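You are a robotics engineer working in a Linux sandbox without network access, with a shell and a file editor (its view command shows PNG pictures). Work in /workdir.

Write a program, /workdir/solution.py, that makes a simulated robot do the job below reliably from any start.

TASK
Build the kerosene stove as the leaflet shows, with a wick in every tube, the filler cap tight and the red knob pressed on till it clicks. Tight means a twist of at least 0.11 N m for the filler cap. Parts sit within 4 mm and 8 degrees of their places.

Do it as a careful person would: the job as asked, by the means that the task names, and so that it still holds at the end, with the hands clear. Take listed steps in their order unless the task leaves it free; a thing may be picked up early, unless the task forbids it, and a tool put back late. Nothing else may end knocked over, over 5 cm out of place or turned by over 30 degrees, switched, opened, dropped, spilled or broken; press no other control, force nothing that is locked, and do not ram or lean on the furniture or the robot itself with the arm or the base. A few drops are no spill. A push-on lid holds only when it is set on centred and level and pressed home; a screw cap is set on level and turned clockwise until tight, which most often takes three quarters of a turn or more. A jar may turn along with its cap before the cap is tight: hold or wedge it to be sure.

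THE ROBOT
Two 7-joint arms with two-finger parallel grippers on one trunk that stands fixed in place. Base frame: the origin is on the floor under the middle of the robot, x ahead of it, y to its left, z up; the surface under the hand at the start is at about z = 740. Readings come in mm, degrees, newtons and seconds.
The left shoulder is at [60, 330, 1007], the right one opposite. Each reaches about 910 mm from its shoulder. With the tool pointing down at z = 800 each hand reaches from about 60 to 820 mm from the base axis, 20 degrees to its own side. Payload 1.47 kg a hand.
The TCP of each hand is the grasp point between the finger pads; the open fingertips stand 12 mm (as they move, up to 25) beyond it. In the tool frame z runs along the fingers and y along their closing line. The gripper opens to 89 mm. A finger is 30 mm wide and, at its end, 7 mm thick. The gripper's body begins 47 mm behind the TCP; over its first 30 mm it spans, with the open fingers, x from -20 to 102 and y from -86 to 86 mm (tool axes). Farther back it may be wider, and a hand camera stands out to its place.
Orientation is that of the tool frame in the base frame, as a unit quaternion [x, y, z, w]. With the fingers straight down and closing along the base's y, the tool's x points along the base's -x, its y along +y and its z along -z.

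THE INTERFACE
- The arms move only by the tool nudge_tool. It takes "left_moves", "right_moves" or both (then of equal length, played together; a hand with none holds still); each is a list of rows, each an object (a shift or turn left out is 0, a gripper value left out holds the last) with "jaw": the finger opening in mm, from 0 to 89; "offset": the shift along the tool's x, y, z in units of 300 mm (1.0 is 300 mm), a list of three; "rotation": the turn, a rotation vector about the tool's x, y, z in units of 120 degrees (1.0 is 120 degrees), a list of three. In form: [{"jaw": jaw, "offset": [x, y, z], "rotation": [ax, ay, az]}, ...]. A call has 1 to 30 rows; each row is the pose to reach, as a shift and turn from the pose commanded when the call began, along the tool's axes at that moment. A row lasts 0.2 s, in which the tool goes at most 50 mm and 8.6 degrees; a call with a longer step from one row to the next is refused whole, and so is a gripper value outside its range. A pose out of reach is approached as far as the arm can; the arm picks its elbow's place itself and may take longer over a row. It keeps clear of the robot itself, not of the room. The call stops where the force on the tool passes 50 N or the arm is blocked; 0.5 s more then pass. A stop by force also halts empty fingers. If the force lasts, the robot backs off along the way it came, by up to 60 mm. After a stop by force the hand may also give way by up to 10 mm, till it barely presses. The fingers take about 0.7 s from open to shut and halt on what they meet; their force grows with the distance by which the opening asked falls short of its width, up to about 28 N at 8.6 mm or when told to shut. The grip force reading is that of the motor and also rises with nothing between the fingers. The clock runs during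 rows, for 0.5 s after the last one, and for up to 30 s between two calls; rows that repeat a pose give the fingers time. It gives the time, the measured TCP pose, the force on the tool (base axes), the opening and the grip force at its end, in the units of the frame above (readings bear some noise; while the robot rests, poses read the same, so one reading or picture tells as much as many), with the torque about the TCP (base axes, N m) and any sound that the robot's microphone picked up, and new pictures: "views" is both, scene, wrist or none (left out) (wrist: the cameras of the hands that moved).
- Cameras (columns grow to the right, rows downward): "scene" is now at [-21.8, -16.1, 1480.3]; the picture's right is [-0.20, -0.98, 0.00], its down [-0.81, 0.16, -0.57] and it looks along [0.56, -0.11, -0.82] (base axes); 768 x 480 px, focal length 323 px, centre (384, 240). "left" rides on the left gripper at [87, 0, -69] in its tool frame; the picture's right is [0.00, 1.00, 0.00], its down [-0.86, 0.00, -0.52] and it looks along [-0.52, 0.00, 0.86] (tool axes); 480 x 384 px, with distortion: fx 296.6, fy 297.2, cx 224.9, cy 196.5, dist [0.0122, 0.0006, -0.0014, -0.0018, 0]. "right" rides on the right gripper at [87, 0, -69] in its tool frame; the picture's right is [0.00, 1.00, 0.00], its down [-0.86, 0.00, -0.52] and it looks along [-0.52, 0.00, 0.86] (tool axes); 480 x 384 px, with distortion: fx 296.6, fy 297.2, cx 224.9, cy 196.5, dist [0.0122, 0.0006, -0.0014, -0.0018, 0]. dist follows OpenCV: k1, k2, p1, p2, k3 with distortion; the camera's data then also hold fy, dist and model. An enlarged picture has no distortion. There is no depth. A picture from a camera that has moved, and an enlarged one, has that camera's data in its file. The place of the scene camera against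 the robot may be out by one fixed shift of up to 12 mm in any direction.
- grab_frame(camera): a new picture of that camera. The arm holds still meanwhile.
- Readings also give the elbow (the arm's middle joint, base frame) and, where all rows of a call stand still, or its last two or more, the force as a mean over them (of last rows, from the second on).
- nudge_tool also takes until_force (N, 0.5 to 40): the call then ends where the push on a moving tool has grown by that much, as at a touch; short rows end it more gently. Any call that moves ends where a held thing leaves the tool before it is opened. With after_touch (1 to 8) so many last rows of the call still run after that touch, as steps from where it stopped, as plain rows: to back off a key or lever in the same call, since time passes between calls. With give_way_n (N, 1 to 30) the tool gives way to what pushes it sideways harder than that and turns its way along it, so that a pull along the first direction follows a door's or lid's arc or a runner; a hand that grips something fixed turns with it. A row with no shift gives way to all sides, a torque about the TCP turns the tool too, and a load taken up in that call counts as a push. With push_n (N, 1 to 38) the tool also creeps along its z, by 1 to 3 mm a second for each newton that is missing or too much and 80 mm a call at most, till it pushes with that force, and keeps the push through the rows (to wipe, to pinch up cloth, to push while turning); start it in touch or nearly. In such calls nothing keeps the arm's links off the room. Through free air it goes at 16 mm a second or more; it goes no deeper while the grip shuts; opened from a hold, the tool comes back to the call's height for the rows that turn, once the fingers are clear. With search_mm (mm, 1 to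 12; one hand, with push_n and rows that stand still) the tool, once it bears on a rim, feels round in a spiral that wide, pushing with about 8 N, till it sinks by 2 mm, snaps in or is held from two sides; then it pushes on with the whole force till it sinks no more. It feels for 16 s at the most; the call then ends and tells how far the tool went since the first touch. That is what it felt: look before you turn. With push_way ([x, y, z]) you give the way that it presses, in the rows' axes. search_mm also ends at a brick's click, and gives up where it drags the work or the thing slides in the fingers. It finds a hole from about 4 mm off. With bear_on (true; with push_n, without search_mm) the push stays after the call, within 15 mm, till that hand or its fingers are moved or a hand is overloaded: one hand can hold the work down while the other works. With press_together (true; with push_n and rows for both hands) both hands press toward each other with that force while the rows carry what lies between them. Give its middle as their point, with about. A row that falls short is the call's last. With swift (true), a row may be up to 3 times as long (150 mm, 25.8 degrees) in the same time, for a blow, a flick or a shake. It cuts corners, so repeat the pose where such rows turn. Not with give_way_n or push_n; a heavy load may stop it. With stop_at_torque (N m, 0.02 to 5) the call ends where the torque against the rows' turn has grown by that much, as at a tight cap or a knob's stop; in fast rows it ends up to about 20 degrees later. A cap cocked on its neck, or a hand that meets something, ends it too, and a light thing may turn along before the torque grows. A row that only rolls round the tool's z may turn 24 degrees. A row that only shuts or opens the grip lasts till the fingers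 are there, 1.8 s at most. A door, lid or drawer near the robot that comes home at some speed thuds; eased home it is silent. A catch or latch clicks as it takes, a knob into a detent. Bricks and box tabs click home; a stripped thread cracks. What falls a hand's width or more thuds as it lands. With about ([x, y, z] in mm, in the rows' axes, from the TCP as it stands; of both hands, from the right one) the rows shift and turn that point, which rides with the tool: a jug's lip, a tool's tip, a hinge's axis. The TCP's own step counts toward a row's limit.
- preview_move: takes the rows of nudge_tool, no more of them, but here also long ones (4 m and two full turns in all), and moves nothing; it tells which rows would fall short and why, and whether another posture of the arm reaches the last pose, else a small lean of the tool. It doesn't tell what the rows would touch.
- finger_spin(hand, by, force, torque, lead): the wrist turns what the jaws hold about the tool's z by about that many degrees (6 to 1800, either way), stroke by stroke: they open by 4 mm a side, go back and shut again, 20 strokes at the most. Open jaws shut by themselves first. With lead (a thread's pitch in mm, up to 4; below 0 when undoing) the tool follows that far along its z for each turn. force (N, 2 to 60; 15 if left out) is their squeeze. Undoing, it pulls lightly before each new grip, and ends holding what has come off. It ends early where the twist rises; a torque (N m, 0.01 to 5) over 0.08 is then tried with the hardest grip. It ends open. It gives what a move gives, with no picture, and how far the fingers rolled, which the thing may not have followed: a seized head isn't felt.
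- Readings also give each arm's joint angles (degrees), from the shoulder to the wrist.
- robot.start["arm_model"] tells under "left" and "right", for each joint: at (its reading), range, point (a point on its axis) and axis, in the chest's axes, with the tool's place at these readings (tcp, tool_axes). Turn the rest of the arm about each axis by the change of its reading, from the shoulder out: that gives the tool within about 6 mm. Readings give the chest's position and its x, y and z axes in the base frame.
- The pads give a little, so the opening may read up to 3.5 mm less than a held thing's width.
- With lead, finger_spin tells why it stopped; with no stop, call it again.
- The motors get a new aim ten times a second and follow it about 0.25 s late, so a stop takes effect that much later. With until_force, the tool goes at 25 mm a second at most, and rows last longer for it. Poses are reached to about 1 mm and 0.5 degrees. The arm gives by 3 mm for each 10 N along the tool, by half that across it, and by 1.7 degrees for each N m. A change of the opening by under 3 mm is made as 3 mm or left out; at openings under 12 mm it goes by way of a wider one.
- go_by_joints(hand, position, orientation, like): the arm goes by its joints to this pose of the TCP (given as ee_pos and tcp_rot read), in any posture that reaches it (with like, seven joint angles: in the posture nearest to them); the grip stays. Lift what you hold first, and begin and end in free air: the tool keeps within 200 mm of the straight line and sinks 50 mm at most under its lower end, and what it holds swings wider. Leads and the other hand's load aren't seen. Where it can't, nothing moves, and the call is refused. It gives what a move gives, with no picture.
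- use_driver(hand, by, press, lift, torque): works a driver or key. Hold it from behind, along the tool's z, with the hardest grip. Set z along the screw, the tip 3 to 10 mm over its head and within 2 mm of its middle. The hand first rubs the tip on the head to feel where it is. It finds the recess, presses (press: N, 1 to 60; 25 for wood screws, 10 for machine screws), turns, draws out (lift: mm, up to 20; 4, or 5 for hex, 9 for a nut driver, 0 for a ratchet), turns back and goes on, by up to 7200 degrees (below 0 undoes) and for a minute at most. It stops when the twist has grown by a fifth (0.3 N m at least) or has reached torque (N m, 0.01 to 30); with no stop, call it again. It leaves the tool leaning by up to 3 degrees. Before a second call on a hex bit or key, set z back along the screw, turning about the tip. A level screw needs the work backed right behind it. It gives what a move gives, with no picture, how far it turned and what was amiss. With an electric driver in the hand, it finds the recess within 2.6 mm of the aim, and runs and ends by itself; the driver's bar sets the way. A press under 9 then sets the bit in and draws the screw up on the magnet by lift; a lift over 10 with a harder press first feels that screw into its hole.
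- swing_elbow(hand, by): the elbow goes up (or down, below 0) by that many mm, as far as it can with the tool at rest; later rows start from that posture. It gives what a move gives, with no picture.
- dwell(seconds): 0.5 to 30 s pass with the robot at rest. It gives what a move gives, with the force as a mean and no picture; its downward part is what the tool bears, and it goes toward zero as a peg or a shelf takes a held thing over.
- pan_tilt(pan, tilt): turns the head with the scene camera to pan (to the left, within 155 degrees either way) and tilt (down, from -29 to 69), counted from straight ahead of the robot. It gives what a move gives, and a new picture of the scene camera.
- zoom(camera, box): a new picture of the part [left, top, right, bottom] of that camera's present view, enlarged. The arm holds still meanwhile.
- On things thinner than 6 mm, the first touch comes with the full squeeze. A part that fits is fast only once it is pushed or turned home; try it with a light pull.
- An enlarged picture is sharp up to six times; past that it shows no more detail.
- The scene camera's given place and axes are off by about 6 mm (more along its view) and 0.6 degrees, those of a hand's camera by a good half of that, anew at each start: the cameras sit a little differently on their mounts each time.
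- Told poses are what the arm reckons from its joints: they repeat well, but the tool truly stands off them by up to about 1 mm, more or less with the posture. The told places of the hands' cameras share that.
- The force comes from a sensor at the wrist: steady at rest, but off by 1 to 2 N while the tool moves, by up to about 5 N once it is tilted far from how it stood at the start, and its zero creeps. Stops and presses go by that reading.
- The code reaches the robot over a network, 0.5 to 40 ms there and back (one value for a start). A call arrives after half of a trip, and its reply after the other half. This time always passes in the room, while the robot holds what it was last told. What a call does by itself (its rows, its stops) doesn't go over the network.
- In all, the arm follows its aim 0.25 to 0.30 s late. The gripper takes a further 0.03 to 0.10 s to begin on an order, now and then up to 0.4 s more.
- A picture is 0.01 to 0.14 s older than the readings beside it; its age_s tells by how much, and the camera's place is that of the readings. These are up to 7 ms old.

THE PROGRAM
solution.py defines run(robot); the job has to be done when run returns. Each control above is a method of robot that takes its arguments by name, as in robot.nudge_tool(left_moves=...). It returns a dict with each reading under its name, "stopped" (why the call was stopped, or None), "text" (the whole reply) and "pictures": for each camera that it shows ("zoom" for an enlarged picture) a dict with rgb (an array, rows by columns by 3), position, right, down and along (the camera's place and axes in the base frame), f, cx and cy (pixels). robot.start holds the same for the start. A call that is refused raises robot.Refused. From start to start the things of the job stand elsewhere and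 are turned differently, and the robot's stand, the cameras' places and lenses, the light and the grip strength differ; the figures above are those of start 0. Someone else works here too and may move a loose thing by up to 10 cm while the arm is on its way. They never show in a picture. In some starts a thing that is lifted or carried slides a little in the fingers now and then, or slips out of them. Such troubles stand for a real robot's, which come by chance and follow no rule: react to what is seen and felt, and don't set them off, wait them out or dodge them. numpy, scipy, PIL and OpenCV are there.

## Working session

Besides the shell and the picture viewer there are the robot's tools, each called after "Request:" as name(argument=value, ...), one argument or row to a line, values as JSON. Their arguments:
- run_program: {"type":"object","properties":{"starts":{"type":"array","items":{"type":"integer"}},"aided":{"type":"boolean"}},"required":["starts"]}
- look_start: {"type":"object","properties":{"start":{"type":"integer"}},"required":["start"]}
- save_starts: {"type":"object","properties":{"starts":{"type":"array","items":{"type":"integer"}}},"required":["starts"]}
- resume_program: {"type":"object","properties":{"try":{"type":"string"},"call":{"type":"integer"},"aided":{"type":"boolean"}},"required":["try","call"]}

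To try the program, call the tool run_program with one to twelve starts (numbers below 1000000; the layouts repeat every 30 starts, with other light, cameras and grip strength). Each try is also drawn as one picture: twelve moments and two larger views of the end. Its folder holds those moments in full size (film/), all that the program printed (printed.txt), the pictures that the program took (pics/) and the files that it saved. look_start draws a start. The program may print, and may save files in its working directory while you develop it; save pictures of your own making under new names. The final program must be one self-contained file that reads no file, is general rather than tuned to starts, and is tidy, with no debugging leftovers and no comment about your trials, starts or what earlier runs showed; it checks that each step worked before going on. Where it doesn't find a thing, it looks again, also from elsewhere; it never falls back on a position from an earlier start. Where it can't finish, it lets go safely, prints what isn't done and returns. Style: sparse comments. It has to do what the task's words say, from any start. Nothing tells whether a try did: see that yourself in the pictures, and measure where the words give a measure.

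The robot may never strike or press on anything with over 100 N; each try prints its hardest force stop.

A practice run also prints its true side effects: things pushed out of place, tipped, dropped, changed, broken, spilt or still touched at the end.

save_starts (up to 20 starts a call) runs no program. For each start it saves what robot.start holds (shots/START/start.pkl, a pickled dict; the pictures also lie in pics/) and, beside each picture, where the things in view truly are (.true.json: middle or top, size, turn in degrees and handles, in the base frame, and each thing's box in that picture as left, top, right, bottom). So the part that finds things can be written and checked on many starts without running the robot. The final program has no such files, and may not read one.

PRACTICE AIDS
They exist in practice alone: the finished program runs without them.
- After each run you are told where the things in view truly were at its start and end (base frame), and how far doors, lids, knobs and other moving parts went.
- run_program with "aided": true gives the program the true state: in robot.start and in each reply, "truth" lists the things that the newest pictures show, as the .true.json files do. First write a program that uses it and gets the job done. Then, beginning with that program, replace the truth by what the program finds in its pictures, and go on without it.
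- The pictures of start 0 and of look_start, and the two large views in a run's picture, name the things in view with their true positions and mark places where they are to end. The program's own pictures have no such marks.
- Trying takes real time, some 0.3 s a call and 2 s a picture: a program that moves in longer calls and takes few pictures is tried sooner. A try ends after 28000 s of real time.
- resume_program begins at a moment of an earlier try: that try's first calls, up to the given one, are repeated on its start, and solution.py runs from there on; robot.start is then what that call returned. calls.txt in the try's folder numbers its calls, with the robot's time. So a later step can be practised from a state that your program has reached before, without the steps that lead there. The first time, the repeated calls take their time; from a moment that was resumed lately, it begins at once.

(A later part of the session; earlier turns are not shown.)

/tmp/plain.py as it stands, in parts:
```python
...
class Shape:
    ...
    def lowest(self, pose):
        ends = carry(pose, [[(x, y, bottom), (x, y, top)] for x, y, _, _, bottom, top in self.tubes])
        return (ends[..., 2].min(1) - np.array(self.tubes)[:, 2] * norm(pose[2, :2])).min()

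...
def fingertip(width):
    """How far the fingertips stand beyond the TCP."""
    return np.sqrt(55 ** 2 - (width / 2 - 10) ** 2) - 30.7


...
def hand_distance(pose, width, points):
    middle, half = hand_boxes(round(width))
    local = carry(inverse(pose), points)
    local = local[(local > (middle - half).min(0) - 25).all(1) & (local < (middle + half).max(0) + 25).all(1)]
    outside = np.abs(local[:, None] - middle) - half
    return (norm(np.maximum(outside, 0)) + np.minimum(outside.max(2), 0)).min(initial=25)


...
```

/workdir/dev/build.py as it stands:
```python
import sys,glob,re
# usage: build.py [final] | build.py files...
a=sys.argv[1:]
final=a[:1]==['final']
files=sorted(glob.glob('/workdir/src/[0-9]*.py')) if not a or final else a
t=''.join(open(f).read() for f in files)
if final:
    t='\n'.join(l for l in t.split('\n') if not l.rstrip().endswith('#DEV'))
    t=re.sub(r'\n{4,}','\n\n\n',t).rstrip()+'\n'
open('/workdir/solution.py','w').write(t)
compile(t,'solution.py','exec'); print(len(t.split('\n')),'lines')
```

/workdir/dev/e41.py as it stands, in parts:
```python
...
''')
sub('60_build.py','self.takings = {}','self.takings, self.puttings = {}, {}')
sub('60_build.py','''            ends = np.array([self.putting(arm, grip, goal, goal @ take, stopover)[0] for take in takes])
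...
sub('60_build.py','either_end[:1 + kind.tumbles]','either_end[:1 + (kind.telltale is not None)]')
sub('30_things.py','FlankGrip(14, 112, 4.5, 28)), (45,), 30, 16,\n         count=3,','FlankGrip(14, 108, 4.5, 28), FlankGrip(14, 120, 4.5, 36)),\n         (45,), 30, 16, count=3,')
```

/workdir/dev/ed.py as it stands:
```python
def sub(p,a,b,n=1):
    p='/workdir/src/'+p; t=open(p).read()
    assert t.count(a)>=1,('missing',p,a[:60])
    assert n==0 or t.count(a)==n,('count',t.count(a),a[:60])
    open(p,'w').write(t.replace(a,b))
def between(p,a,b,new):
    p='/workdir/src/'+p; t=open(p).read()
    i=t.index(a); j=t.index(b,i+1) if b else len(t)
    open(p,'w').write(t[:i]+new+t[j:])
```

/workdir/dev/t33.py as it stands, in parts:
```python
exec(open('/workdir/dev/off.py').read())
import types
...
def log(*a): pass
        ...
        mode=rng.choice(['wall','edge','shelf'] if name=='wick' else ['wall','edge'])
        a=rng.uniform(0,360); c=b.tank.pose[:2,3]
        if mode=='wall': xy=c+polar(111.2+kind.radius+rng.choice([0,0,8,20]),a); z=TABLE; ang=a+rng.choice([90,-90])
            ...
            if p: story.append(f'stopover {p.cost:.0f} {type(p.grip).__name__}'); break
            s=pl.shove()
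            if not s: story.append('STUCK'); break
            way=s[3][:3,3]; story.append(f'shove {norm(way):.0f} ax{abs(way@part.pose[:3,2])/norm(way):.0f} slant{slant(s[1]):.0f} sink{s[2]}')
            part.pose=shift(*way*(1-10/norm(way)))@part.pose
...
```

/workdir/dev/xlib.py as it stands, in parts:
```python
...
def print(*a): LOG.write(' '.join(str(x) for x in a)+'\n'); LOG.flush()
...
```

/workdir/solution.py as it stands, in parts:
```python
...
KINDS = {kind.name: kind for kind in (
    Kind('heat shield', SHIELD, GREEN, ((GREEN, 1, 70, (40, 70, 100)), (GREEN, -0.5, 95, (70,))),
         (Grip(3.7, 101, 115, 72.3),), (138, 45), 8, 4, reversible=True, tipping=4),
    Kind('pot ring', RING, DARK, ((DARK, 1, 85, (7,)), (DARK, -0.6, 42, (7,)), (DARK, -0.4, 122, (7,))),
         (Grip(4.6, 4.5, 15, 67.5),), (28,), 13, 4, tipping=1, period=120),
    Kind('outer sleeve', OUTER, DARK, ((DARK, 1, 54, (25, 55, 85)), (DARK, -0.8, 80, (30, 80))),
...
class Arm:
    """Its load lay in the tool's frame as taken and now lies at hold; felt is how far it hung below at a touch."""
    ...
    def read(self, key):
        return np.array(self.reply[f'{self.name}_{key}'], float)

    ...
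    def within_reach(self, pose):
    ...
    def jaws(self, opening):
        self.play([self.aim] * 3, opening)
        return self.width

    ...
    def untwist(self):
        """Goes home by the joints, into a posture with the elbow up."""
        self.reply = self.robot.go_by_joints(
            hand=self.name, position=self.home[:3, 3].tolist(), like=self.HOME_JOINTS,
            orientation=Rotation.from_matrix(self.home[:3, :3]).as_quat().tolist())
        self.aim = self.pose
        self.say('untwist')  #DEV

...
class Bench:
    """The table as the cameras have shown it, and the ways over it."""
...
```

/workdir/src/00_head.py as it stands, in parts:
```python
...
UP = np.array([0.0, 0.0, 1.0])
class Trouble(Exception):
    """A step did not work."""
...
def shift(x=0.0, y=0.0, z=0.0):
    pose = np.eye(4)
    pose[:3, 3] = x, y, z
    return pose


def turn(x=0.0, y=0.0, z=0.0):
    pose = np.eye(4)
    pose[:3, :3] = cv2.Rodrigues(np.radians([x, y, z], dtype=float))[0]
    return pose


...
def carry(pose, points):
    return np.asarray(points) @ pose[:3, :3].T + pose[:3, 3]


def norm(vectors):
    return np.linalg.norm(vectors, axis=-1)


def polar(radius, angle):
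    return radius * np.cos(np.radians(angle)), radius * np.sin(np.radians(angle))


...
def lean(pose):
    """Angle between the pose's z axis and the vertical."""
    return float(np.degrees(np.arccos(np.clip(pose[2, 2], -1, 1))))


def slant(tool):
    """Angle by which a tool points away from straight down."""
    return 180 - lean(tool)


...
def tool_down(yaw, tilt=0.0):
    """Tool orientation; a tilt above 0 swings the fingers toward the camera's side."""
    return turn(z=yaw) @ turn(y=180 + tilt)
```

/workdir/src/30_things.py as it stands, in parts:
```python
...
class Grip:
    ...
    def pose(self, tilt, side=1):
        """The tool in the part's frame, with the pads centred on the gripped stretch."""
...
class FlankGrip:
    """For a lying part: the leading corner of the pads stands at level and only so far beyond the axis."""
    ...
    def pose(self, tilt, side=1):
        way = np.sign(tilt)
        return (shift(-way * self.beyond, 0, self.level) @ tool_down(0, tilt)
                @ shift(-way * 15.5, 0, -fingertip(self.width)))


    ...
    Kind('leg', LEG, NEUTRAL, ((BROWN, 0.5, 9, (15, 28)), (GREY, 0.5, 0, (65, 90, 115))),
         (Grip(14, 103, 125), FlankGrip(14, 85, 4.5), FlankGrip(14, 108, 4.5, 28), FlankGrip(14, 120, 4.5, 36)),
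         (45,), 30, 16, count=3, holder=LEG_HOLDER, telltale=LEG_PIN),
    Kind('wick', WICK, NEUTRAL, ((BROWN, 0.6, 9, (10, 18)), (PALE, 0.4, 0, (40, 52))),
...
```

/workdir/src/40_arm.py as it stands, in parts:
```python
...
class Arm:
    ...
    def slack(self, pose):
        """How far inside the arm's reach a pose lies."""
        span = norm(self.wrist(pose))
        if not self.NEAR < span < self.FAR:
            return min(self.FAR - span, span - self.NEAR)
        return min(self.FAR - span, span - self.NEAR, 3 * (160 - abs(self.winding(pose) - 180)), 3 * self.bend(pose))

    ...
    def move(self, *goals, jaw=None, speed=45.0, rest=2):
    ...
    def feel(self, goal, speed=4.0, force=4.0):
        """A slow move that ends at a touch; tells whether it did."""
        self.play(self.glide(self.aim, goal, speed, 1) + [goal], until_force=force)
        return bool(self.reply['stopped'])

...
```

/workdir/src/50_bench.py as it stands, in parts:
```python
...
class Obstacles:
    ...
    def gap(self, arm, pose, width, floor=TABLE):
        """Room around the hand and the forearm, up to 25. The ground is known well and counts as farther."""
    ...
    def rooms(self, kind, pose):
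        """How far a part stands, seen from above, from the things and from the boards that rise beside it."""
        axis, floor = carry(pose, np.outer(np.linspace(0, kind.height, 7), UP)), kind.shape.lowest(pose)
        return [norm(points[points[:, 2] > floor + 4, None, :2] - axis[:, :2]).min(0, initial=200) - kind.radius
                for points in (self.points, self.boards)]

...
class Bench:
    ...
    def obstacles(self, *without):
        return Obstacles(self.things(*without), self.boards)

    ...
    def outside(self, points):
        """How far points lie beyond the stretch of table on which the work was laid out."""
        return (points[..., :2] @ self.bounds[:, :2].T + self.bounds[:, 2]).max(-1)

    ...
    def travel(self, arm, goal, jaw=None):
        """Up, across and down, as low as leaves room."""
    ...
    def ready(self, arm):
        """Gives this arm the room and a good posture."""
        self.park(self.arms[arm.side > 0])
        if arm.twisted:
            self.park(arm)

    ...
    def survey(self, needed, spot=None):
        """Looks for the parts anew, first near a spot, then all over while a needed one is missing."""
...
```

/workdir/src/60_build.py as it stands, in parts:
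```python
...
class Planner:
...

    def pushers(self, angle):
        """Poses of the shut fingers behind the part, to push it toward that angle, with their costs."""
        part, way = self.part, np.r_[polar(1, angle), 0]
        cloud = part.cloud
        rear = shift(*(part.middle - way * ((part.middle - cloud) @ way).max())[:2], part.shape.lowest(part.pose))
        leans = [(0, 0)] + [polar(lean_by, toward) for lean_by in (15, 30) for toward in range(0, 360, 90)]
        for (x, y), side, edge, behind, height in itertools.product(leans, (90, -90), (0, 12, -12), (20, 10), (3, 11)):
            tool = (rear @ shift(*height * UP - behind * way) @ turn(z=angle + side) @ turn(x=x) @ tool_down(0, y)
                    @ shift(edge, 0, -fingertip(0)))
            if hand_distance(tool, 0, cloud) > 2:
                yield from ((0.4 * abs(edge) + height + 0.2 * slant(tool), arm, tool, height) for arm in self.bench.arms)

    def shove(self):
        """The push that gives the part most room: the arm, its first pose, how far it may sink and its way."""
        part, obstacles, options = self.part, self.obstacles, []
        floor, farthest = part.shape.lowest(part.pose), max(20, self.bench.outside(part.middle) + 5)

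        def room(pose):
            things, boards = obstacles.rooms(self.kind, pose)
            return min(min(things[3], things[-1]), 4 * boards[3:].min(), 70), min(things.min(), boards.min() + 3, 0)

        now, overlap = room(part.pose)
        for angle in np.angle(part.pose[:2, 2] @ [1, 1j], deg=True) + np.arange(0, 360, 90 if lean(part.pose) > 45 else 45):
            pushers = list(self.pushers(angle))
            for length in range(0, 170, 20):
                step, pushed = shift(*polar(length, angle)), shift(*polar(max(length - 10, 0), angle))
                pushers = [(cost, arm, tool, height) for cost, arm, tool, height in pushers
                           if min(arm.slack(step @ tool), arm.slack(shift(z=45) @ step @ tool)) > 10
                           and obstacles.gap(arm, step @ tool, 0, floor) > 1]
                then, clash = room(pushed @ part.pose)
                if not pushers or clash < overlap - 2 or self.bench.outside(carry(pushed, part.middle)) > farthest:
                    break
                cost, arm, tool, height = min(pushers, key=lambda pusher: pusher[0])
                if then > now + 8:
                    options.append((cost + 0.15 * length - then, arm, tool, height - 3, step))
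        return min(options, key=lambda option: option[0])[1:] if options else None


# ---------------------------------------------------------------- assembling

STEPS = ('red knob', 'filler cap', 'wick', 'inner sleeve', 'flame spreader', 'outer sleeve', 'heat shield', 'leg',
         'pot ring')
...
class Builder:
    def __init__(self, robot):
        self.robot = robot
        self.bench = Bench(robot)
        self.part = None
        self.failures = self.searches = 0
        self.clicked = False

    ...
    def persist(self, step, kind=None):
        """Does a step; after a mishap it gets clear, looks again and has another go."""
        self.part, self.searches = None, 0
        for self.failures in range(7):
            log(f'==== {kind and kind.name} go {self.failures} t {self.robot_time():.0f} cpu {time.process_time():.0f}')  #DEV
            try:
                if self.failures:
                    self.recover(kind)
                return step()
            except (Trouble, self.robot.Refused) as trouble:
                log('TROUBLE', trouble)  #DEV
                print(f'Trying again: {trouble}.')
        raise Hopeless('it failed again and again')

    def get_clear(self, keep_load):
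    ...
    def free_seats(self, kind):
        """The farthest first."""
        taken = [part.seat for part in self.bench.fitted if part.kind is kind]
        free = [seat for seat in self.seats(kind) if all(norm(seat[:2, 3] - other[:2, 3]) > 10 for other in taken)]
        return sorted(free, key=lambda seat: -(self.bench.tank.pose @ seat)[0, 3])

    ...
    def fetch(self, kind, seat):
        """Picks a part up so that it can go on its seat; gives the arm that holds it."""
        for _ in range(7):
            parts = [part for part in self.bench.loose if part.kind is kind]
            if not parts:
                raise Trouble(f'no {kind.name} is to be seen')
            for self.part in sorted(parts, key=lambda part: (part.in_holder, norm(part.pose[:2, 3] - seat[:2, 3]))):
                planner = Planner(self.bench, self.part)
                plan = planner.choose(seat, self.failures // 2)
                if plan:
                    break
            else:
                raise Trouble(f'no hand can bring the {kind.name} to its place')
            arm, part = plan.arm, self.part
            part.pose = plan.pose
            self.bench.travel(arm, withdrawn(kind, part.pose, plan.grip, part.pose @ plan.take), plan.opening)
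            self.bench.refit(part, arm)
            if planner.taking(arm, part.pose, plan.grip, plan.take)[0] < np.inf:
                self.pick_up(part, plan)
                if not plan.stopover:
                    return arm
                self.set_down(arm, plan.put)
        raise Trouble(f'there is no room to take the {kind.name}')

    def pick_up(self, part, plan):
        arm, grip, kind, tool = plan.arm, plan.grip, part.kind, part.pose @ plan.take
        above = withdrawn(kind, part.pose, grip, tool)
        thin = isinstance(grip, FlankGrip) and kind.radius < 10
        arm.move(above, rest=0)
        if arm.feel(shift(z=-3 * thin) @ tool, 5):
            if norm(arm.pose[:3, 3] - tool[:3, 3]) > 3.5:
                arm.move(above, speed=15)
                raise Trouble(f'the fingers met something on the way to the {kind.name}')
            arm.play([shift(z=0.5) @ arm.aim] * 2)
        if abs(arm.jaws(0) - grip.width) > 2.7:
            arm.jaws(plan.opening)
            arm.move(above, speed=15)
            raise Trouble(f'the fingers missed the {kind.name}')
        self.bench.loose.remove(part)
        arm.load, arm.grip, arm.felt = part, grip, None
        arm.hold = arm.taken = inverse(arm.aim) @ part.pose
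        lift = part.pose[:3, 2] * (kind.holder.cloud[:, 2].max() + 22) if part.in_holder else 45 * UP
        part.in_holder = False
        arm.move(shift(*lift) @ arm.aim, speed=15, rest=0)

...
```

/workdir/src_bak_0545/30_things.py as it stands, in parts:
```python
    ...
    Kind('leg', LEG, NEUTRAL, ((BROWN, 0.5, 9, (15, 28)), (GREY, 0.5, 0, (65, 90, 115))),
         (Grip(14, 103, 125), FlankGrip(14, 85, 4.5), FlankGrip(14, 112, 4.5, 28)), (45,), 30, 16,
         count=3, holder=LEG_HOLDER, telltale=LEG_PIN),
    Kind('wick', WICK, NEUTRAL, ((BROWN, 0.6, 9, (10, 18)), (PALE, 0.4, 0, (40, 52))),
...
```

```bash
cd /workdir && cat > dev/e42.py <<'EOF'
import sys; sys.path.insert(0,'/workdir/dev')
from ed import *
sub('30_things.py','FlankGrip(14, 108, 4.5, 28), FlankGrip(14, 120, 4.5, 36)),\n         (45,), 30, 16, count=3,','FlankGrip(14, 112, 4.5, 28)), (45,), 30, 16,\n         count=3,')
between('60_build.py','    def pushers(self, angle):','\n\n# ---------------------------------------------------------------- assembling','''    def pushers(self, angle):
        """Poses of the shut fingers behind the part, to push it toward that angle; the best first."""
        part, cloud, way, tools = self.part, self.part.cloud, np.r_[polar(1, angle), 0], []
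        rear = shift(*(part.middle - way * ((part.middle - cloud) @ way).max())[:2], part.shape.lowest(part.pose))
        leans = [(0, 0)] + [polar(amount, toward) for amount in (15, 30) for toward in range(0, 360, 90)]
        for (x, y), side, edge, behind, height in itertools.product(leans, (90, -90), (0, 13, -13), (20, 10), (4, 7, 11)):
            tool = (rear @ shift(*height * UP - behind * way) @ turn(z=angle + side) @ turn(x=x) @ tool_down(0, y)
                    @ shift(edge, 0, -fingertip(0)))
            if hand_distance(tool, 0, cloud) > 2:
                tools += [(0.4 * abs(edge) + height + 0.2 * slant(tool), arm, tool) for arm in self.bench.arms]
        return sorted(tools, key=lambda row: row[0])

    def room(self, pose):
        """How free the part would lie, and how deep it would reach into something."""
        things, boards = self.obstacles.rooms(self.kind, pose)
        return min(things[3], things[-1], 75) + 1.5 * min(boards[3:].min(), 18), max(0, -things.min(), -boards.min() - 5.5)

    def shoves(self):
        """For each direction the push that frees the part most: cost, arm, first pose and shift; the best first."""
        part, shoves = self.part, []
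        floor, farthest = part.shape.lowest(part.pose), max(20, self.bench.outside(part.middle) + 5)
        now, overlap = self.room(part.pose)
        for angle in np.angle(part.pose[:2, 2] @ [1, 1j], deg=True) + np.arange(0, 360, 90 if lean(part.pose) > 45 else 45):
            pushers, options = self.pushers(angle), []
            for length in range(0, 190, 20):
                step, pushed = shift(*polar(length, angle)), shift(*polar(max(length - 10, 0), angle))
                room, clash = self.room(pushed @ part.pose)
                if clash > overlap + 2 or self.bench.outside(carry(pushed, part.middle)) > farthest:
                    break
                pushers = [(cost, arm, tool) for cost, arm, tool in pushers
                           if min(arm.slack(step @ tool), arm.slack(shift(z=45) @ step @ tool)) > 10
                           and self.obstacles.gap(arm, step @ tool, 0, floor) > 1]
                options += [(cost + 0.1 * length - room, arm, tool, step) for cost, arm, tool in pushers[:room > now + 8]]
            shoves += sorted(options, key=lambda option: option[0])[:1]
        return sorted(shoves, key=lambda shove: shove[0])
''')
sub('60_build.py','''                if plan:
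                    break
            else:
                raise Trouble(f'no hand can bring the {kind.name} to its place')
''','''                if plan:
                    break
            if self.part.stray and (not plan or self.failures > 2 + self.shoved) and self.shove(planner):
                continue
            if not plan:
                raise Trouble(f'no hand can bring the {kind.name} to its place')
''')
sub('60_build.py','''    def pick_up(self, part, plan):''','''    def shove(self, planner):
        """Pushes a part out of a tight place and looks where it has got to; tells whether there was a way."""
        bench, part, shoves = self.bench, planner.part, planner.shoves()
        if not shoves:
            return False
        _, arm, tool, step = shoves[self.stuck % len(shoves)]
        log('shove', part.kind.name, part.middle, arm.name, 'slant %.0f' % slant(tool), 'way', step[:2, 3], len(shoves))  #DEV
        bench.ready(arm)
        bench.travel(arm, shift(z=45) @ tool, 0)
        arm.feel(shift(z=5) @ tool, 5) or arm.feel(shift(z=-2.5) @ tool, 1.5)
        start = arm.pose
        if start[2, 3] < tool[2, 3] + 4:
            arm.feel(shift(z=0.3) @ step @ arm.aim, 4)
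        moved = (arm.pose - start)[:3, 3]
        arm.move(shift(*45 * UP - 0.05 * moved) @ arm.aim, speed=10)
        self.shoved, self.stuck = self.shoved + 1, self.stuck + 1 if norm(moved) < 20 else 0
        bench.loose.remove(part)
        bench.survey([part.kind], part.middle + moved)
        return True

    def pick_up(self, part, plan):''')
sub('60_build.py','self.failures = self.searches = 0','self.failures = self.searches = self.shoved = self.stuck = 0')
sub('60_build.py','self.part, self.searches = None, 0','self.part, self.searches, self.shoved, self.stuck = None, 0, 0, 0')
EOF
python3 dev/e42.py; sed -i 's/s=pl.shove()/s=pl.shoves(); s=s and s[0]/; s/slant{slant(s\[1\]):.0f} sink{s\[2\]}/slant{slant(s[2]):.0f} n{len(pl.shoves())}/' dev/t33.py; sed -i 's/ n{len(pl.shoves())}//; s/a=rng.uniform(0,360)/a=rng.uniform(150,330)/' dev/t33.py;  (timeout 500 python3 dev/t33.py 024_start136 leg 16 > /tmp/a.txt 2>&1 &) ; timeout 500 python3 dev/t33.py 024_start135 leg 16; sleep 15; cat /tmp/a.txt
```

```text
fitted ['red knob', 'filler cap', 'wick', 'wick', 'wick', 'wick', 'wick', 'wick', 'wick', 'wick', 'wick', 'wick', 'inner sleeve', 'flame spreader', 'outer sleeve', 'heat shield', 'leg', 'leg']
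fitted ['red knob', 'filler cap', 'wick', 'wick', 'wick', 'wick', 'wick', 'wick', 'wick', 'wick', 'wick', 'wick', 'inner sleeve', 'flame spreader', 'outer sleeve', 'heat shield', 'leg', 'leg']
Traceback (most recent call last):
  File "/workdir/dev/t33.py", line 45, in <module>
    s=pl.shoves(); s=s and s[0]
  File "/workdir/src/60_build.py", line 187, in shoves
    options += [(cost + 0.1 * length - room, arm, tool, step) for cost, arm, tool in pushers[:room > now + 8]]
                                                                                     ~~~~~~~^^^^^^^^^^^^^^^^^
TypeError: slice indices must be integers or None or have an __index__ methodTraceback (most recent call last):
  File "/workdir/dev/t33.py", line 45, in <module>
    s=pl.shoves(); s=s and s[0]
  File "/workdir/src/60_build.py", line 187, in shoves
    options += [(cost + 0.1 * length - room, arm, tool, step) for cost, arm, tool in pushers[:room > now + 8]]
                                                                                     ~~~~~~~^^^^^^^^^^^^^^^^^
TypeError: slice indices must be integers or None or have an __index__ method
```

```bash
cd /workdir && cat > dev/e43.py <<'EOF'
import sys; sys.path.insert(0,'/workdir/dev')
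from ed import *
sub('60_build.py','''                options += [(cost + 0.1 * length - room, arm, tool, step) for cost, arm, tool in pushers[:room > now + 8]]
''','''                if room > now + 8:
                    options += [(cost + 0.1 * length - room, arm, tool, step) for cost, arm, tool in pushers]
''')
EOF
python3 dev/e43.py; (timeout 500 python3 dev/t33.py 024_start136 leg 16 > /tmp/a.txt 2>&1 &) ; timeout 500 python3 dev/t33.py 024_start135 leg 16; sleep 15; cat /tmp/a.txt
```

```text
fitted ['red knob', 'filler cap', 'wick', 'wick', 'wick', 'wick', 'wick', 'wick', 'wick', 'wick', 'wick', 'wick', 'inner sleeve', 'flame spreader', 'outer sleeve', 'heat shield', 'leg', 'leg']
wall [503.7 -12.1] r126 ['shove 60 ax1 slant30', 'direct 72'] 14s
wall [497.1  -7.6] r118 ['shove 80 ax1 slant0', 'direct 65'] 15s
wall [363.  -43.1] r118 ['shove 140 ax1 slant15', 'shove 100 ax1 slant0', 'direct 47'] 35s
wall [287.9  79.2] r118 ['shove 80 ax1 slant15', 'direct 50'] 27s
wall [280.2  52.6] r126 ['shove 60 ax1 slant15', 'direct 51'] 25s
wall [276.   18.8] r138 ['shove 180 ax1 slant0', 'direct 41'] 19s
wall [510.8  -2.4] r126 ['shove 160 ax1 slant15', 'direct 45'] 15s
wall [357.1 -49.4] r126 ['STUCK'] 15s
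wall [287.3  69.4] r118 ['STUCK'] 13s
wall [280.9  87.2] r126 ['shove 100 ax1 slant15', 'direct 51'] 16s
edge [313.2 -87.2] r180 ['shove 160 ax1 slant0', 'shove 120 ax1 slant0', 'direct 50'] 22s
wall [484.8 -46. ] r138 ['shove 40 ax1 slant0', 'stopover 106 FlankGrip'] 14s
wall [475.5 -52. ] r138 ['shove 100 ax1 slant0', 'direct 78'] 10s
wall [395.4 -50.6] r118 ['shove 160 ax1 slant15', 'direct 50'] 22s
wall [483.1 -22. ] r118 ['STUCK'] 9s
wall [372.3 -67. ] r138 ['shove 180 ax1 slant30', 'stopover 76 FlankGrip'] 30s
fitted ['red knob', 'filler cap', 'wick', 'wick', 'wick', 'wick', 'wick', 'wick', 'wick', 'wick', 'wick', 'wick', 'inner sleeve', 'flame spreader', 'outer sleeve', 'heat shield', 'leg', 'leg']
wall [ 714.5 -167.5] r126 ['shove 80 ax1 slant0', 'STUCK'] 15s
wall [ 707.9 -163. ] r118 ['STUCK'] 9s
wall [ 573.8 -198.5] r118 ['shove 40 ax1 slant0', 'shove 160 ax1 slant15', 'shove 40 ax0 slant0', 'shove 80 ax1 slant0'] 49s
wall [498.7 -76.2] r118 ['shove 80 ax1 slant15', 'direct 53'] 26s
wall [ 491.  -102.8] r126 ['STUCK'] 18s
wall [ 486.9 -136.6] r138 ['stopover 139 FlankGrip'] 8s
wall [ 721.6 -157.8] r126 ['STUCK'] 7s
wall [ 567.9 -204.8] r126 ['STUCK'] 11s
wall [498.2 -86. ] r118 ['STUCK'] 15s
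wall [491.7 -68.2] r126 ['shove 80 ax1 slant15', 'direct 63'] 18s
edge [ 532.4 -237.2] r171 ['shove 180 ax1 slant0', 'shove 60 ax0 slant0', 'shove 40 ax1 slant0', 'stopover 111 FlankGrip'] 24s
wall [ 606.2 -206. ] r118 ['shove 60 ax1 slant30', 'direct 62'] 10s
wall [ 694.  -177.4] r118 ['shove 40 ax1 slant0', 'STUCK'] 13s
wall [ 706.2 -176.8] r126 ['shove 20 ax1 slant0', 'STUCK'] 12s
wall [ 653.5 -200.5] r118 ['shove 40 ax1 slant0', 'STUCK'] 12s
wall [ 674.8 -191. ] r118 ['STUCK'] 6s
```

```bash
cd /workdir && cat > dev/e44.py <<'EOF'
import sys; sys.path.insert(0,'/workdir/dev')
from ed import *
sub('60_build.py','''        return min(things[3], things[-1], 75) + 1.5 * min(boards[3:].min(), 18), max(0, -things.min(), -boards.min() - 5.5)
''','''        room = min(things[3], max(things[0] - 15, things[-1]), 75) + 1.5 * min(boards[3:].min(), 18)
        return room, max(0, -things.min(), -boards.min() - 5.5)
''')
EOF
python3 dev/e44.py
cat > dev/p_drop2.py <<'EOF'

_dice = [None]
_play = Arm.play
_dropped = {}
_bench = []
_init = Bench.__init__
def _init2(self, robot):
    _init(self, robot); _bench.append(self)
Bench.__init__ = _init2
CHANCE = {'wick': (0.4, 45, 135), 'leg': (0.8, 100, 170)}
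def _faulty(self, poses, jaw=None, **options):
    part = self.load
    if _dice[0] is None:
        _dice[0] = np.random.default_rng(int(self.robot.start['pictures']['scene']['rgb'].sum()) % 100000)
    if part is not None and part.kind.name in CHANCE and not options and jaw is None and len(poses) > 3:
        chance, lo, hi = CHANCE[part.kind.name]
        if id(part) not in _dropped:
            _dropped[id(part)] = [part, _dice[0].uniform(lo, hi) if _dice[0].random() < chance and not part.stray else -1]
        near = [i for i, p in enumerate(poses) if norm((p @ self.hold)[:2, 3] - _bench[0].tank.pose[:2, 3]) < _dropped[id(part)][1]]
        if near:
            k = near[0]; _dropped[id(part)][1] = -2
            _play(self, poses[:max(k - 3, 0)])
            rows = self.rows(poses[max(k - 3, 0):k + 2]); width = self.width
            for r in rows[min(2, len(rows) - 1):]: r['jaw'] = max(width + 5, 12)
            self.reply = self.robot.nudge_tool(**{f'{self.name}_moves': rows}); self.aim = self.pose
            log('#### dropped', part.kind.name, (self.pose @ self.hold)[:3, 3], 'tank', _bench[0].tank.pose[:2, 3])
            if self.jaws(0) > 1.5: log('#### still held')
            raise Trouble('still held after the drop')
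    return _play(self, poses, jaw, **options)
Arm.play = _faulty

def _build(self):
    for arm in self.bench.arms:
        arm.move(arm.within_reach(shift(z=max(0, 1130 - arm.aim[2, 3])) @ arm.aim))
        arm.untwist()
    self.persist(self.bench.get_bearings)
    for kind in (KINDS[name] for name in STEPS if name not in ('inner sleeve', 'flame spreader', 'pot ring')):
        try:
            while self.free_seats(kind):
                self.persist(functools.partial(self.mount, kind), kind)
        except Hopeless as h:
            log('#### hopeless', kind.name, h); print('HOPELESS', kind.name, h); self.get_clear(False)
Builder.build = _build
EOF
python3 dev/build.py src/*.py dev/p_drop2.py && python3 -c "import ast;ast.parse(open('solution.py').read())"
```

```text
2314 lines
```

Request:
run_program(
  starts=[140,141,142,143],
)

```text
start 140: the program ran to its end; ended at 5663 s after 2457 calls; force stops 0; side effects: none; picture: runs/025_start140/film.png
truly, at the start (base frame, mm): stove tank middle [410.0, 67.0, 790.0], turned -90.0 degrees; wick middle [256.0, 468.0, 776.0], turned -97.0 degrees; wick middle [251.0, 428.0, 776.0], turned -97.0 degrees; wick middle [246.0, 388.0, 776.0], turned -97.0 degrees; wick middle [242.0, 348.0, 776.0], turned -97.0 degrees; wick middle [237.0, 309.0, 776.0], turned -97.0 degrees; wick middle [297.0, 463.0, 776.0], turned -97.0 degrees; wick middle [293.0, 423.0, 776.0], turned -97.0 degrees; wick middle [288.0, 383.0, 776.0], turned -97.0 degrees; wick middle [284.0, 344.0, 776.0], turned -97.0 degrees; wick middle [279.0, 304.0, 776.0], turned -97.0 degrees; inner sleeve middle [577.0, 0.0, 782.0], turned 166.0 degrees; outer sleeve middle [256.0, -289.0, 799.0], turned -177.0 degrees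; heat shield middle [499.0, -357.0, 805.0], turned -128.0 degrees; flame spreader middle [413.0, -140.0, 762.0], turned -90.0 degrees; stove leg middle [250.0, -130.0, 818.0], turned -90.0 degrees
truly, at the end (base frame, mm): stove tank middle [411.0, 66.0, 790.0], turned -90.0 degrees; wick middle [376.0, 93.0, 838.0], turned -152.0 degrees; wick middle [397.0, 109.0, 838.0], turned -146.0 degrees; wick middle [446.0, 40.0, 838.0], turned -167.0 degrees; wick middle [424.0, 24.0, 838.0], turned -125.0 degrees; wick middle [397.0, 24.0, 838.0], turned -157.0 degrees; wick middle [362.0, 186.0, 745.0], turned -34.0 degrees; wick middle [425.0, 109.0, 838.0], turned -142.0 degrees; wick middle [447.0, 92.0, 838.0], turned -32.0 degrees; wick middle [455.0, 66.0, 838.0], turned -121.0 degrees; inner sleeve middle [577.0, 0.0, 782.0], turned 166.0 degrees; outer sleeve middle [410.0, 67.0, 853.0], turned -141.0 degrees; heat shield middle [411.0, 67.0, 852.0], turned -71.0 degrees; flame spreader middle [413.0, -140.0, 762.0], turned -90.0 degrees; stove leg middle [394.0, -71.0, 753.0], turned -77.0 degrees; stove leg middle [398.0, -56.0, 747.0], turned 98.0 degrees
Trying again: out of reach.
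Trying again: the wick slipped out of the fingers.
Trying again: the wick slipped out of the fingers.
Trying again: the wick slipped out of the fingers.
Trying again: the wick slipped out of the fingers.
Trying again: the fingers met something on the way to the wick.
Trying again: no wick is to be seen.
Trying again: the fingers met something on the way to the wick.
Trying again: no hand can bring the wick to its place.
Trying again: no hand can bring the wick to its place.
Trying again: no hand can bring the wick to its place.
Trying again: no hand can bring the wick to its place.
Trying again: no hand can bring the wick to its place.
Trying again: no hand can bring the wick to its place.
Trying again: no hand can bring the wick to its place.
HOPELESS wick it failed again and again
Trying again: the leg slipped out of the fingers.
Trying again: the leg slipped out of the fingers.
Trying again: the leg slipped out of the fingers.
Trying again: the leg is not where it was.
Trying again: no hand can bring the leg to its place.
Trying again: no hand can bring the leg to its place.
Trying again: no hand can bring the leg to its place.
HOPELESS leg it failed again and again
Not done: 1 x wick, 1 x inner sleeve, 1 x flame spreader, 3 x leg, 1 x pot ring.

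start 141: the program ran to its end; ended at 6992 s after 2963 calls; force stops 0; side effects: none; picture: runs/025_start141/film.png
truly, at the start (base frame, mm): stove tank middle [468.0, -29.0, 790.0], turned -90.0 degrees; wick middle [308.0, 362.0, 776.0], turned -91.0 degrees; wick middle [307.0, 322.0, 776.0], turned -91.0 degrees; wick middle [306.0, 282.0, 776.0], turned -91.0 degrees; wick middle [305.0, 242.0, 776.0], turned -91.0 degrees; wick middle [304.0, 202.0, 776.0], turned -91.0 degrees; wick middle [350.0, 361.0, 776.0], turned -91.0 degrees; wick middle [349.0, 321.0, 776.0], turned -91.0 degrees; wick middle [348.0, 281.0, 776.0], turned -91.0 degrees; wick middle [347.0, 241.0, 776.0], turned -91.0 degrees; wick middle [346.0, 201.0, 776.0], turned -91.0 degrees; inner sleeve middle [559.0, -262.0, 791.0], turned -90.0 degrees; outer sleeve middle [294.0, -386.0, 799.0], turned 27.0 degrees; heat shield middle [531.0, -423.0, 806.0], turned 75.0 degrees; flame spreader middle [466.0, -253.0, 762.0], turned 32.0 degrees; stove leg middle [295.0, -225.0, 818.0], turned -89.0 degrees
truly, at the end (base frame, mm): stove tank middle [468.0, -30.0, 790.0], turned -90.0 degrees; wick middle [432.0, -55.0, 838.0], turned -142.0 degrees; wick middle [455.0, -71.0, 838.0], turned -137.0 degrees; wick middle [424.0, 35.0, 800.0], turned -53.0 degrees; wick middle [482.0, 12.0, 838.0], turned -107.0 degrees; wick middle [504.0, -4.0, 838.0], turned -102.0 degrees; wick middle [434.0, -3.0, 838.0], turned -137.0 degrees; wick middle [455.0, 12.0, 838.0], turned -132.0 degrees; wick middle [482.0, -72.0, 838.0], turned -151.0 degrees; wick middle [504.0, -55.0, 838.0], turned -117.0 degrees; wick middle [512.0, -30.0, 838.0], turned -107.0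 degrees; inner sleeve middle [559.0, -262.0, 791.0], turned -90.0 degrees; outer sleeve middle [468.0, -30.0, 853.0], turned 35.0 degrees; heat shield middle [469.0, -29.0, 852.0], turned 125.0 degrees; flame spreader middle [466.0, -253.0, 762.0], turned 32.0 degrees; stove leg middle [564.0, -31.0, 864.0], turned -88.0 degrees
Trying again: the wick slipped out of the fingers.
Trying again: the wick slipped out of the fingers.
Trying again: no wick is to be seen.
Trying again: no wick is to be seen.
HOPELESS wick the wick is nowhere to be seen
Trying again: the outer sleeve does not go onto its seat.
Trying again: the outer sleeve does not go onto its seat.
Trying again: the outer sleeve does not go onto its seat.
Trying again: the outer sleeve does not go onto its seat.
Trying again: the outer sleeve does not go onto its seat.
Trying again: the outer sleeve does not go onto its seat.
Trying again: the leg slipped out of the fingers.
Trying again: the leg slipped out of the fingers.
Trying again: the leg slipped out of the fingers.
Trying again: the leg slipped out of the fingers.
Trying again: the leg slipped out of the fingers.
Trying again: the leg slipped out of the fingers.
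Trying again: the leg slipped out of the fingers.
Trying again: no leg is to be seen.
Trying again: no leg is to be seen.
HOPELESS leg the leg is nowhere to be seen
Not done: 1 x wick, 1 x inner sleeve, 1 x flame spreader, 1 x leg, 1 x pot ring.

start 142: the program ran to its end; ended at 223 s after 100 calls; force stops 0; side effects: stove knob is still touched; picture: runs/025_start142/film.png
truly, at the start (base frame, mm): stove tank middle [526.0, 48.0, 790.0], turned -83.0 degrees; wick middle [418.0, 454.0, 776.0], turned -90.0 degrees; wick middle [418.0, 414.0, 776.0], turned -90.0 degrees; wick middle [418.0, 374.0, 776.0], turned -90.0 degrees; wick middle [418.0, 334.0, 776.0], turned -90.0 degrees; wick middle [418.0, 294.0, 776.0], turned -90.0 degrees; wick middle [460.0, 454.0, 776.0], turned -90.0 degrees; wick middle [460.0, 414.0, 776.0], turned -90.0 degrees; wick middle [460.0, 374.0, 776.0], turned -90.0 degrees; wick middle [460.0, 334.0, 776.0], turned -90.0 degrees; wick middle [460.0, 294.0, 776.0], turned -90.0 degrees; inner sleeve middle [735.0, -29.0, 782.0], turned -130.0 degrees; outer sleeve middle [433.0, -386.0, 798.0], turned -3.0 degrees; heat shield middle [654.0, -351.0, 805.0], turned -163.0 degrees; flame spreader middle [563.0, -140.0, 762.0], turned -90.0 degrees; stove leg middle [400.0, -130.0, 818.0], turned -90.0 degrees
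truly, at the end (base frame, mm): stove tank middle [526.0, 48.0, 790.0], turned -83.0 degrees; wick middle [418.0, 454.0, 776.0], turned -90.0 degrees; wick middle [418.0, 414.0, 776.0], turned -90.0 degrees; wick middle [418.0, 374.0, 776.0], turned -90.0 degrees; wick middle [418.0, 334.0, 776.0], turned -90.0 degrees; wick middle [418.0, 294.0, 776.0], turned -90.0 degrees; wick middle [460.0, 454.0, 776.0], turned -90.0 degrees; wick middle [460.0, 414.0, 776.0], turned -90.0 degrees; wick middle [460.0, 374.0, 776.0], turned -90.0 degrees; wick middle [460.0, 334.0, 776.0], turned -90.0 degrees; wick middle [460.0, 294.0, 776.0], turned -90.0 degrees; inner sleeve middle [735.0, -29.0, 782.0], turned -130.0 degrees; outer sleeve middle [433.0, -386.0, 798.0], turned -3.0 degrees; heat shield middle [654.0, -351.0, 805.0], turned -163.0 degrees; flame spreader middle [563.0, -140.0, 762.0], turned -90.0 degrees; stove leg middle [400.0, -130.0, 818.0], turned -90.0 degrees
Trying again: out of reach.
Trying again: out of reach.
Trying again: out of reach.
Trying again: out of reach.
Trying again: out of reach.
Trying again: out of reach.
Trying again: out of reach.
HOPELESS red knob it failed again and again
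Stopping: out of reach.
Not done: 1 x red knob, 1 x filler cap, 10 x wick, 1 x inner sleeve, 1 x flame spreader, 1 x outer sleeve, 1 x heat shield, 3 x leg, 1 x pot ring.

start 143: the program ran to its end; ended at 2045 s after 978 calls; force stops 0; side effects: stove wick1 is still touched; picture: runs/025_start143/film.png
truly, at the start (base frame, mm): stove tank middle [505.0, 125.0, 790.0], turned -90.0 degrees; wick middle [295.0, 505.0, 776.0], turned -90.0 degrees; wick middle [295.0, 465.0, 776.0], turned -90.0 degrees; wick middle [295.0, 425.0, 776.0], turned -90.0 degrees; wick middle [295.0, 385.0, 776.0], turned -90.0 degrees; wick middle [295.0, 345.0, 776.0], turned -90.0 degrees; wick middle [337.0, 505.0, 776.0], turned -90.0 degrees; wick middle [337.0, 465.0, 776.0], turned -90.0 degrees; wick middle [337.0, 425.0, 776.0], turned -90.0 degrees; wick middle [337.0, 385.0, 776.0], turned -90.0 degrees; wick middle [337.0, 345.0, 776.0], turned -90.0 degrees; inner sleeve middle [692.0, -36.0, 782.0], turned -11.0 degrees; outer sleeve middle [286.0, -266.0, 799.0], turned -27.0 degrees; heat shield middle [554.0, -312.0, 804.0], turned -150.0 degrees; flame spreader middle [456.0, -94.0, 762.0], turned -90.0 degrees; stove leg middle [293.0, -84.0, 818.0], turned -90.0 degrees
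truly, at the end (base frame, mm): stove tank middle [506.0, 124.0, 790.0], turned -90.0 degrees; wick middle [296.0, 504.0, 776.0], turned -90.0 degrees; wick middle [331.0, -371.0, 1119.0], turned 171.0 degrees; wick middle [493.0, 82.0, 838.0], turned -140.0 degrees; wick middle [520.0, 83.0, 838.0], turned 162.0 degrees; wick middle [542.0, 99.0, 838.0], turned -123.0 degrees; wick middle [338.0, 504.0, 776.0], turned -90.0 degrees; wick middle [476.0, 179.0, 811.0], turned -147.0 degrees; wick middle [520.0, 166.0, 838.0], turned -130.0 degrees; wick middle [542.0, 150.0, 838.0], turned -119.0 degrees; wick middle [550.0, 125.0, 838.0], turned -30.0 degrees; inner sleeve middle [692.0, -36.0, 782.0], turned -11.0 degrees; outer sleeve middle [286.0, -266.0, 799.0], turned -27.0 degrees; heat shield middle [554.0, -312.0, 804.0], turned -150.0 degrees; flame spreader middle [456.0, -94.0, 762.0], turned -90.0 degrees; stove leg middle [293.0, -84.0, 818.0], turned -90.0 degrees
Trying again: the wick slipped out of the fingers.
Trying again: the wick slipped out of the fingers.
Trying again: the wick slipped out of the fingers.
Trying again: the wick slipped out of the fingers.
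Trying again: the wick slipped out of the fingers.
Trying again: the wick does not line up.
Trying again: the wick does not line up.
Trying again: out of reach.
Trying again: the wick does not line up.
Trying again: out of reach.
HOPELESS wick it failed again and again
Stopping: out of reach.
Not done: 4 x wick, 1 x inner sleeve, 1 x flame spreader, 1 x outer sleeve, 1 x heat shield, 3 x leg, 1 x pot ring.
```

```bash
cd /workdir && grep -n "==== red knob go 0" runs/025_start142/log.txt; sed -n '/==== red knob go 0/,/==== red knob go 3/p' runs/025_start142/log.txt | cut -c1-420; grep -B4 "TROUBLE out of reach" runs/025_start14[03]/log.txt runs/024_start138/log.txt | cut -c1-520
```

```text
91:==== red knob go 0 t 160 cpu 38
==== red knob go 0 t 160 cpu 38
plan red knob cost 85.7 left slant 46 44 wind 76 55 open 43 level 25 stopover True cpu 50
   preview every row is in reach
  travel left at 1150 2 2 to [591.93 176.05 812.85]
    play23 t 180.9 l [529.6, 220.5, 1148.7] y105 l35 F [0.5, -0.7, 0.2] Tz -0.03 w 42.4 q [90, -42, -65, 106, -12, 69, -49] b52 e [-0.5 -0.1 -1.3] 
    play19 t 185.3 l [590.5, 176.0, 812.4] y60 l46 F [-0.3, -1.0, -0.3] Tz -0.02 w 42.4 q [133, -78, -105, 86, -29, 75, -95] b51 e [-1.4 -0.1 -0.5] 
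    elbow 124 t 187.0 l [590.4, 175.2, 812.3] y60 l46 F [-0.5, -1.8, 0.0] Tz -0.05 w 42.4 q [166, -45, -159, 86, 26, 74, -129] b51 e [-1.5 -0.9 -0.6] 
  fit1 refit q 0.64 [('l', 149, 0.65), ('s', 42, 0.59)] at [583.15 160.4  762.7 ] d [ 0.32  0.07 -0.21] rot [-2.1 -0.7  0. ] lean 177.8 sd [0.51 0.49 0.34 0.37 0.4 ]
    play3 t 188.8 l [590.2, 178.2, 811.3] y60 l47 F [0.1, -1.6, 0.0] Tz -0.1 w 42.4 q [161, -46, -154, 87, 24, 73, -130] b49 e [-1.4  0.2 -0.8] 
   settle [-0.24  1.35  0.92] [-0.09 -0.27  0.2 ]
    play3 t 190.0 l [592.1, 178.5, 811.8] y60 l48 F [-0.2, -1.1, -0.4] Tz -0.04 w 42.4 q [158, -48, -150, 86, 21, 73, -128] b49 e [ 0.5  0.5 -0.3] 
    play11 t 192.8 l [592.3, 176.8, 769.1] y60 l48 F [-0.2, -1.1, -0.2] Tz -0.04 w 42.4 q [151, -57, -140, 86, 10, 67, -123] b48 e [ 0.2  0.4 -0.8] 
    play3 t 194.2 l [592.4, 176.8, 770.1] y60 l48 F [-0.4, -0.9, 2.1] Tz -0.02 w 25.9 q [151, -57, -140, 86, 10, 67, -123] b47 e [0.3 0.4 0.2] 
    play5 t 195.8 l [592.4, 176.5, 815.0] y60 l48 F [0.1, -1.3, -0.6] Tz -0.07 w 25.9 q [150, -52, -138, 87, 11, 71, -121] b49 e [0.3 0.1 0.1] 
  travel left at 946 2 2 to [ 446.77 -231.48  825.97]
    play30 t 201.2 l [496.4, -93.9, 946.9] y18 l13 F [0.5, 0.1, -0.2] Tz -0.01 w 25.9 q [175, -61, -90, 87, -74, 92, -79] b57 e [ 49.6 137.6  24.9] ['left hand out of reach, approached as far as the arm can: row 22 (row 22: joint 1 at its end (1 is at the shoulder); short by 26.0 mm and 6.0 degrees)']
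TROUBLE out of reach
==== red knob go 1 t 201 cpu 51
    play9 t 202.5 l [498.0, -91.6, 959.3] y18 l13 F [0.7, 0.3, -0.1] Tz -0.01 w 25.9 q [175, -57, -93, 86, -70, 89, -81] b58 e [  1.6   2.3 -42.6] ['left hand out of reach, approached as far as the arm can: row 3 (row 3: joint 1 at its end (1 is at the shoulder); short by 7.0 mm and 0.0 degrees)']
  travel left at 1150 2 2 to [ 330.  370. 1150.]
    play30 t 203.6 l [498.0, -91.0, 968.5] y18 l13 F [0.5, 0.0, -0.2] Tz 0.0 w 25.9 q [175, -60, -89, 85, -73, 94, -80] b59 e [ 103.8 -284.6 -181.5] ['left hand out of reach, approached as far as the arm can: row 2 (row 2: joint 1 at its end (1 is at the shoulder); short by 14.0 mm and 0.0 degrees)']
TROUBLE out of reach
==== red knob go 2 t 204 cpu 51
    play9 t 204.6 l [499.5, -89.8, 977.2] y19 l13 F [0.4, 0.1, -0.4] Tz -0.01 w 25.9 q [175, -55, -92, 84, -68, 91, -81] b60 e [  1.5   1.2 -46.3] ['left hand out of reach, approached as far as the arm can: row 2 (row 2: joint 1 at its end (1 is at the shoulder); short by 4.0 mm and 0.0 degrees)']
  travel left at 977 2 2 to [ 447.56 -236.91  825.96]
    play20 t 205.5 l [500.1, -90.8, 978.1] y19 l14 F [0.8, 0.1, -0.7] Tz 0.0 w 25.9 q [175, -55, -93, 84, -68, 91, -81] b60 e [ 52.5 146.1 152.1] ['left hand out of reach, approached as far as the arm can: row 1 (row 1: joint 1 at its end (1 is at the shoulder); short by 5.0 mm and 1.0 degrees)']
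TROUBLE out of reach
==== red knob go 3 t 206 cpu 51
runs/025_start140/log.txt-    elbow 29 t 393.4 l [330.1, 370.4, 1149.6] y-90 l0 F [0.0, 0.0, -0.3] Tz 0.01 w 16.8 q [-30, -38, 12, 118, 8, 98, 70] b83 e [ 0.1  0.4 -0.4] 
runs/025_start140/log.txt-   preview every row is in reach
runs/025_start140/log.txt-  travel right at 1150 2 2 to [238.88 307.84 847.88]
runs/025_start140/log.txt-    play27 t 398.6 r [233.1, 277.7, 961.6] y110 l0 F [0.1, -0.1, 0.2] Tz 0.0 w 25.6 q [-66, -56, 103, 68, 54, 91, 119] b75 e [ -5.8 -30.1 113.7] ['right hand out of reach, approached as far as the arm can: row 22 (row 22: the arm would meet the other arm; short by 28.0 mm and 0.0 degrees)']
runs/025_start140/log.txt:TROUBLE out of reach
--
runs/025_start143/log.txt-==== wick go 4 t 1981 cpu 416
runs/025_start143/log.txt-    play9 t 1984.3 r [477.2, 175.5, 977.7] y150 l54 F [-0.4, -0.4, 0.9] Tz 0.08 w 10.0 q [43, 49, 44, 67, -81, 101, 116] b36 e [ 0.1  0.5 -0.1] 
runs/025_start143/log.txt-  travel right at 978 2 2 to [269.7   64.75 851.84]
runs/025_start143/log.txt-    play22 t 1987.8 r [269.2, 65.1, 968.9] y150 l54 F [-0.2, -0.2, 1.1] Tz 0.06 w 10.0 q [31, 20, 61, 111, -58, 99, 139] b46 e [ -0.5   0.4 117.1] ['right hand out of reach, approached as far as the arm can: row 14 (row 14: the arm would meet the other arm; short by 12.0 mm and 0.0 degrees)']
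runs/025_start143/log.txt:TROUBLE out of reach
--
runs/025_start143/log.txt-==== wick go 6 t 2019 cpu 421
runs/025_start143/log.txt-    play9 t 2022.0 r [477.7, 175.4, 972.3] y150 l53 F [-0.4, -0.4, 0.7] Tz 0.09 w 10.0 q [50, 44, 29, 68, -70, 93, 115] b37 e [ 0.8  0.2 -0.4] 
runs/025_start143/log.txt-  travel right at 973 2 2 to [269.22  65.1  846.75]
runs/025_start143/log.txt-    play22 t 2025.7 r [269.1, 65.4, 945.8] y150 l53 F [-0.3, -0.6, 1.0] Tz 0.1 w 10.0 q [47, 15, 41, 114, -53, 91, 138] b45 e [-0.1  0.3 99.1] ['right hand out of reach, approached as far as the arm can: row 15 (row 15: the arm would meet the other arm; short by 16.0 mm and 0.0 degrees)']
runs/025_start143/log.txt:TROUBLE out of reach
--
runs/024_start138/log.txt-    elbow 31 t 413.1 l [330.1, 371.2, 1149.0] y-90 l0 F [-0.1, 0.3, -0.3] Tz 0.0 w 16.8 q [-28, -37, 11, 118, 7, 98, 71] b82 e [ 0.1  1.2 -1. ] 
runs/024_start138/log.txt-   preview every row is in reach
runs/024_start138/log.txt-  travel right at 1150 2 2 to [238.55 301.38 848.28]
runs/024_start138/log.txt-    play27 t 418.2 r [230.5, 272.0, 964.2] y110 l0 F [-0.4, -0.2, 0.4] Tz 0.0 w 25.6 q [-65, -54, 106, 70, 51, 89, 119] b75 e [ -8.  -29.4 115.9] ['right hand out of reach, approached as far as the arm can: row 22 (row 22: the arm would meet the other arm; short by 32.0 mm and 0.0 degrees)']
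runs/024_start138/log.txt:TROUBLE out of reach
```

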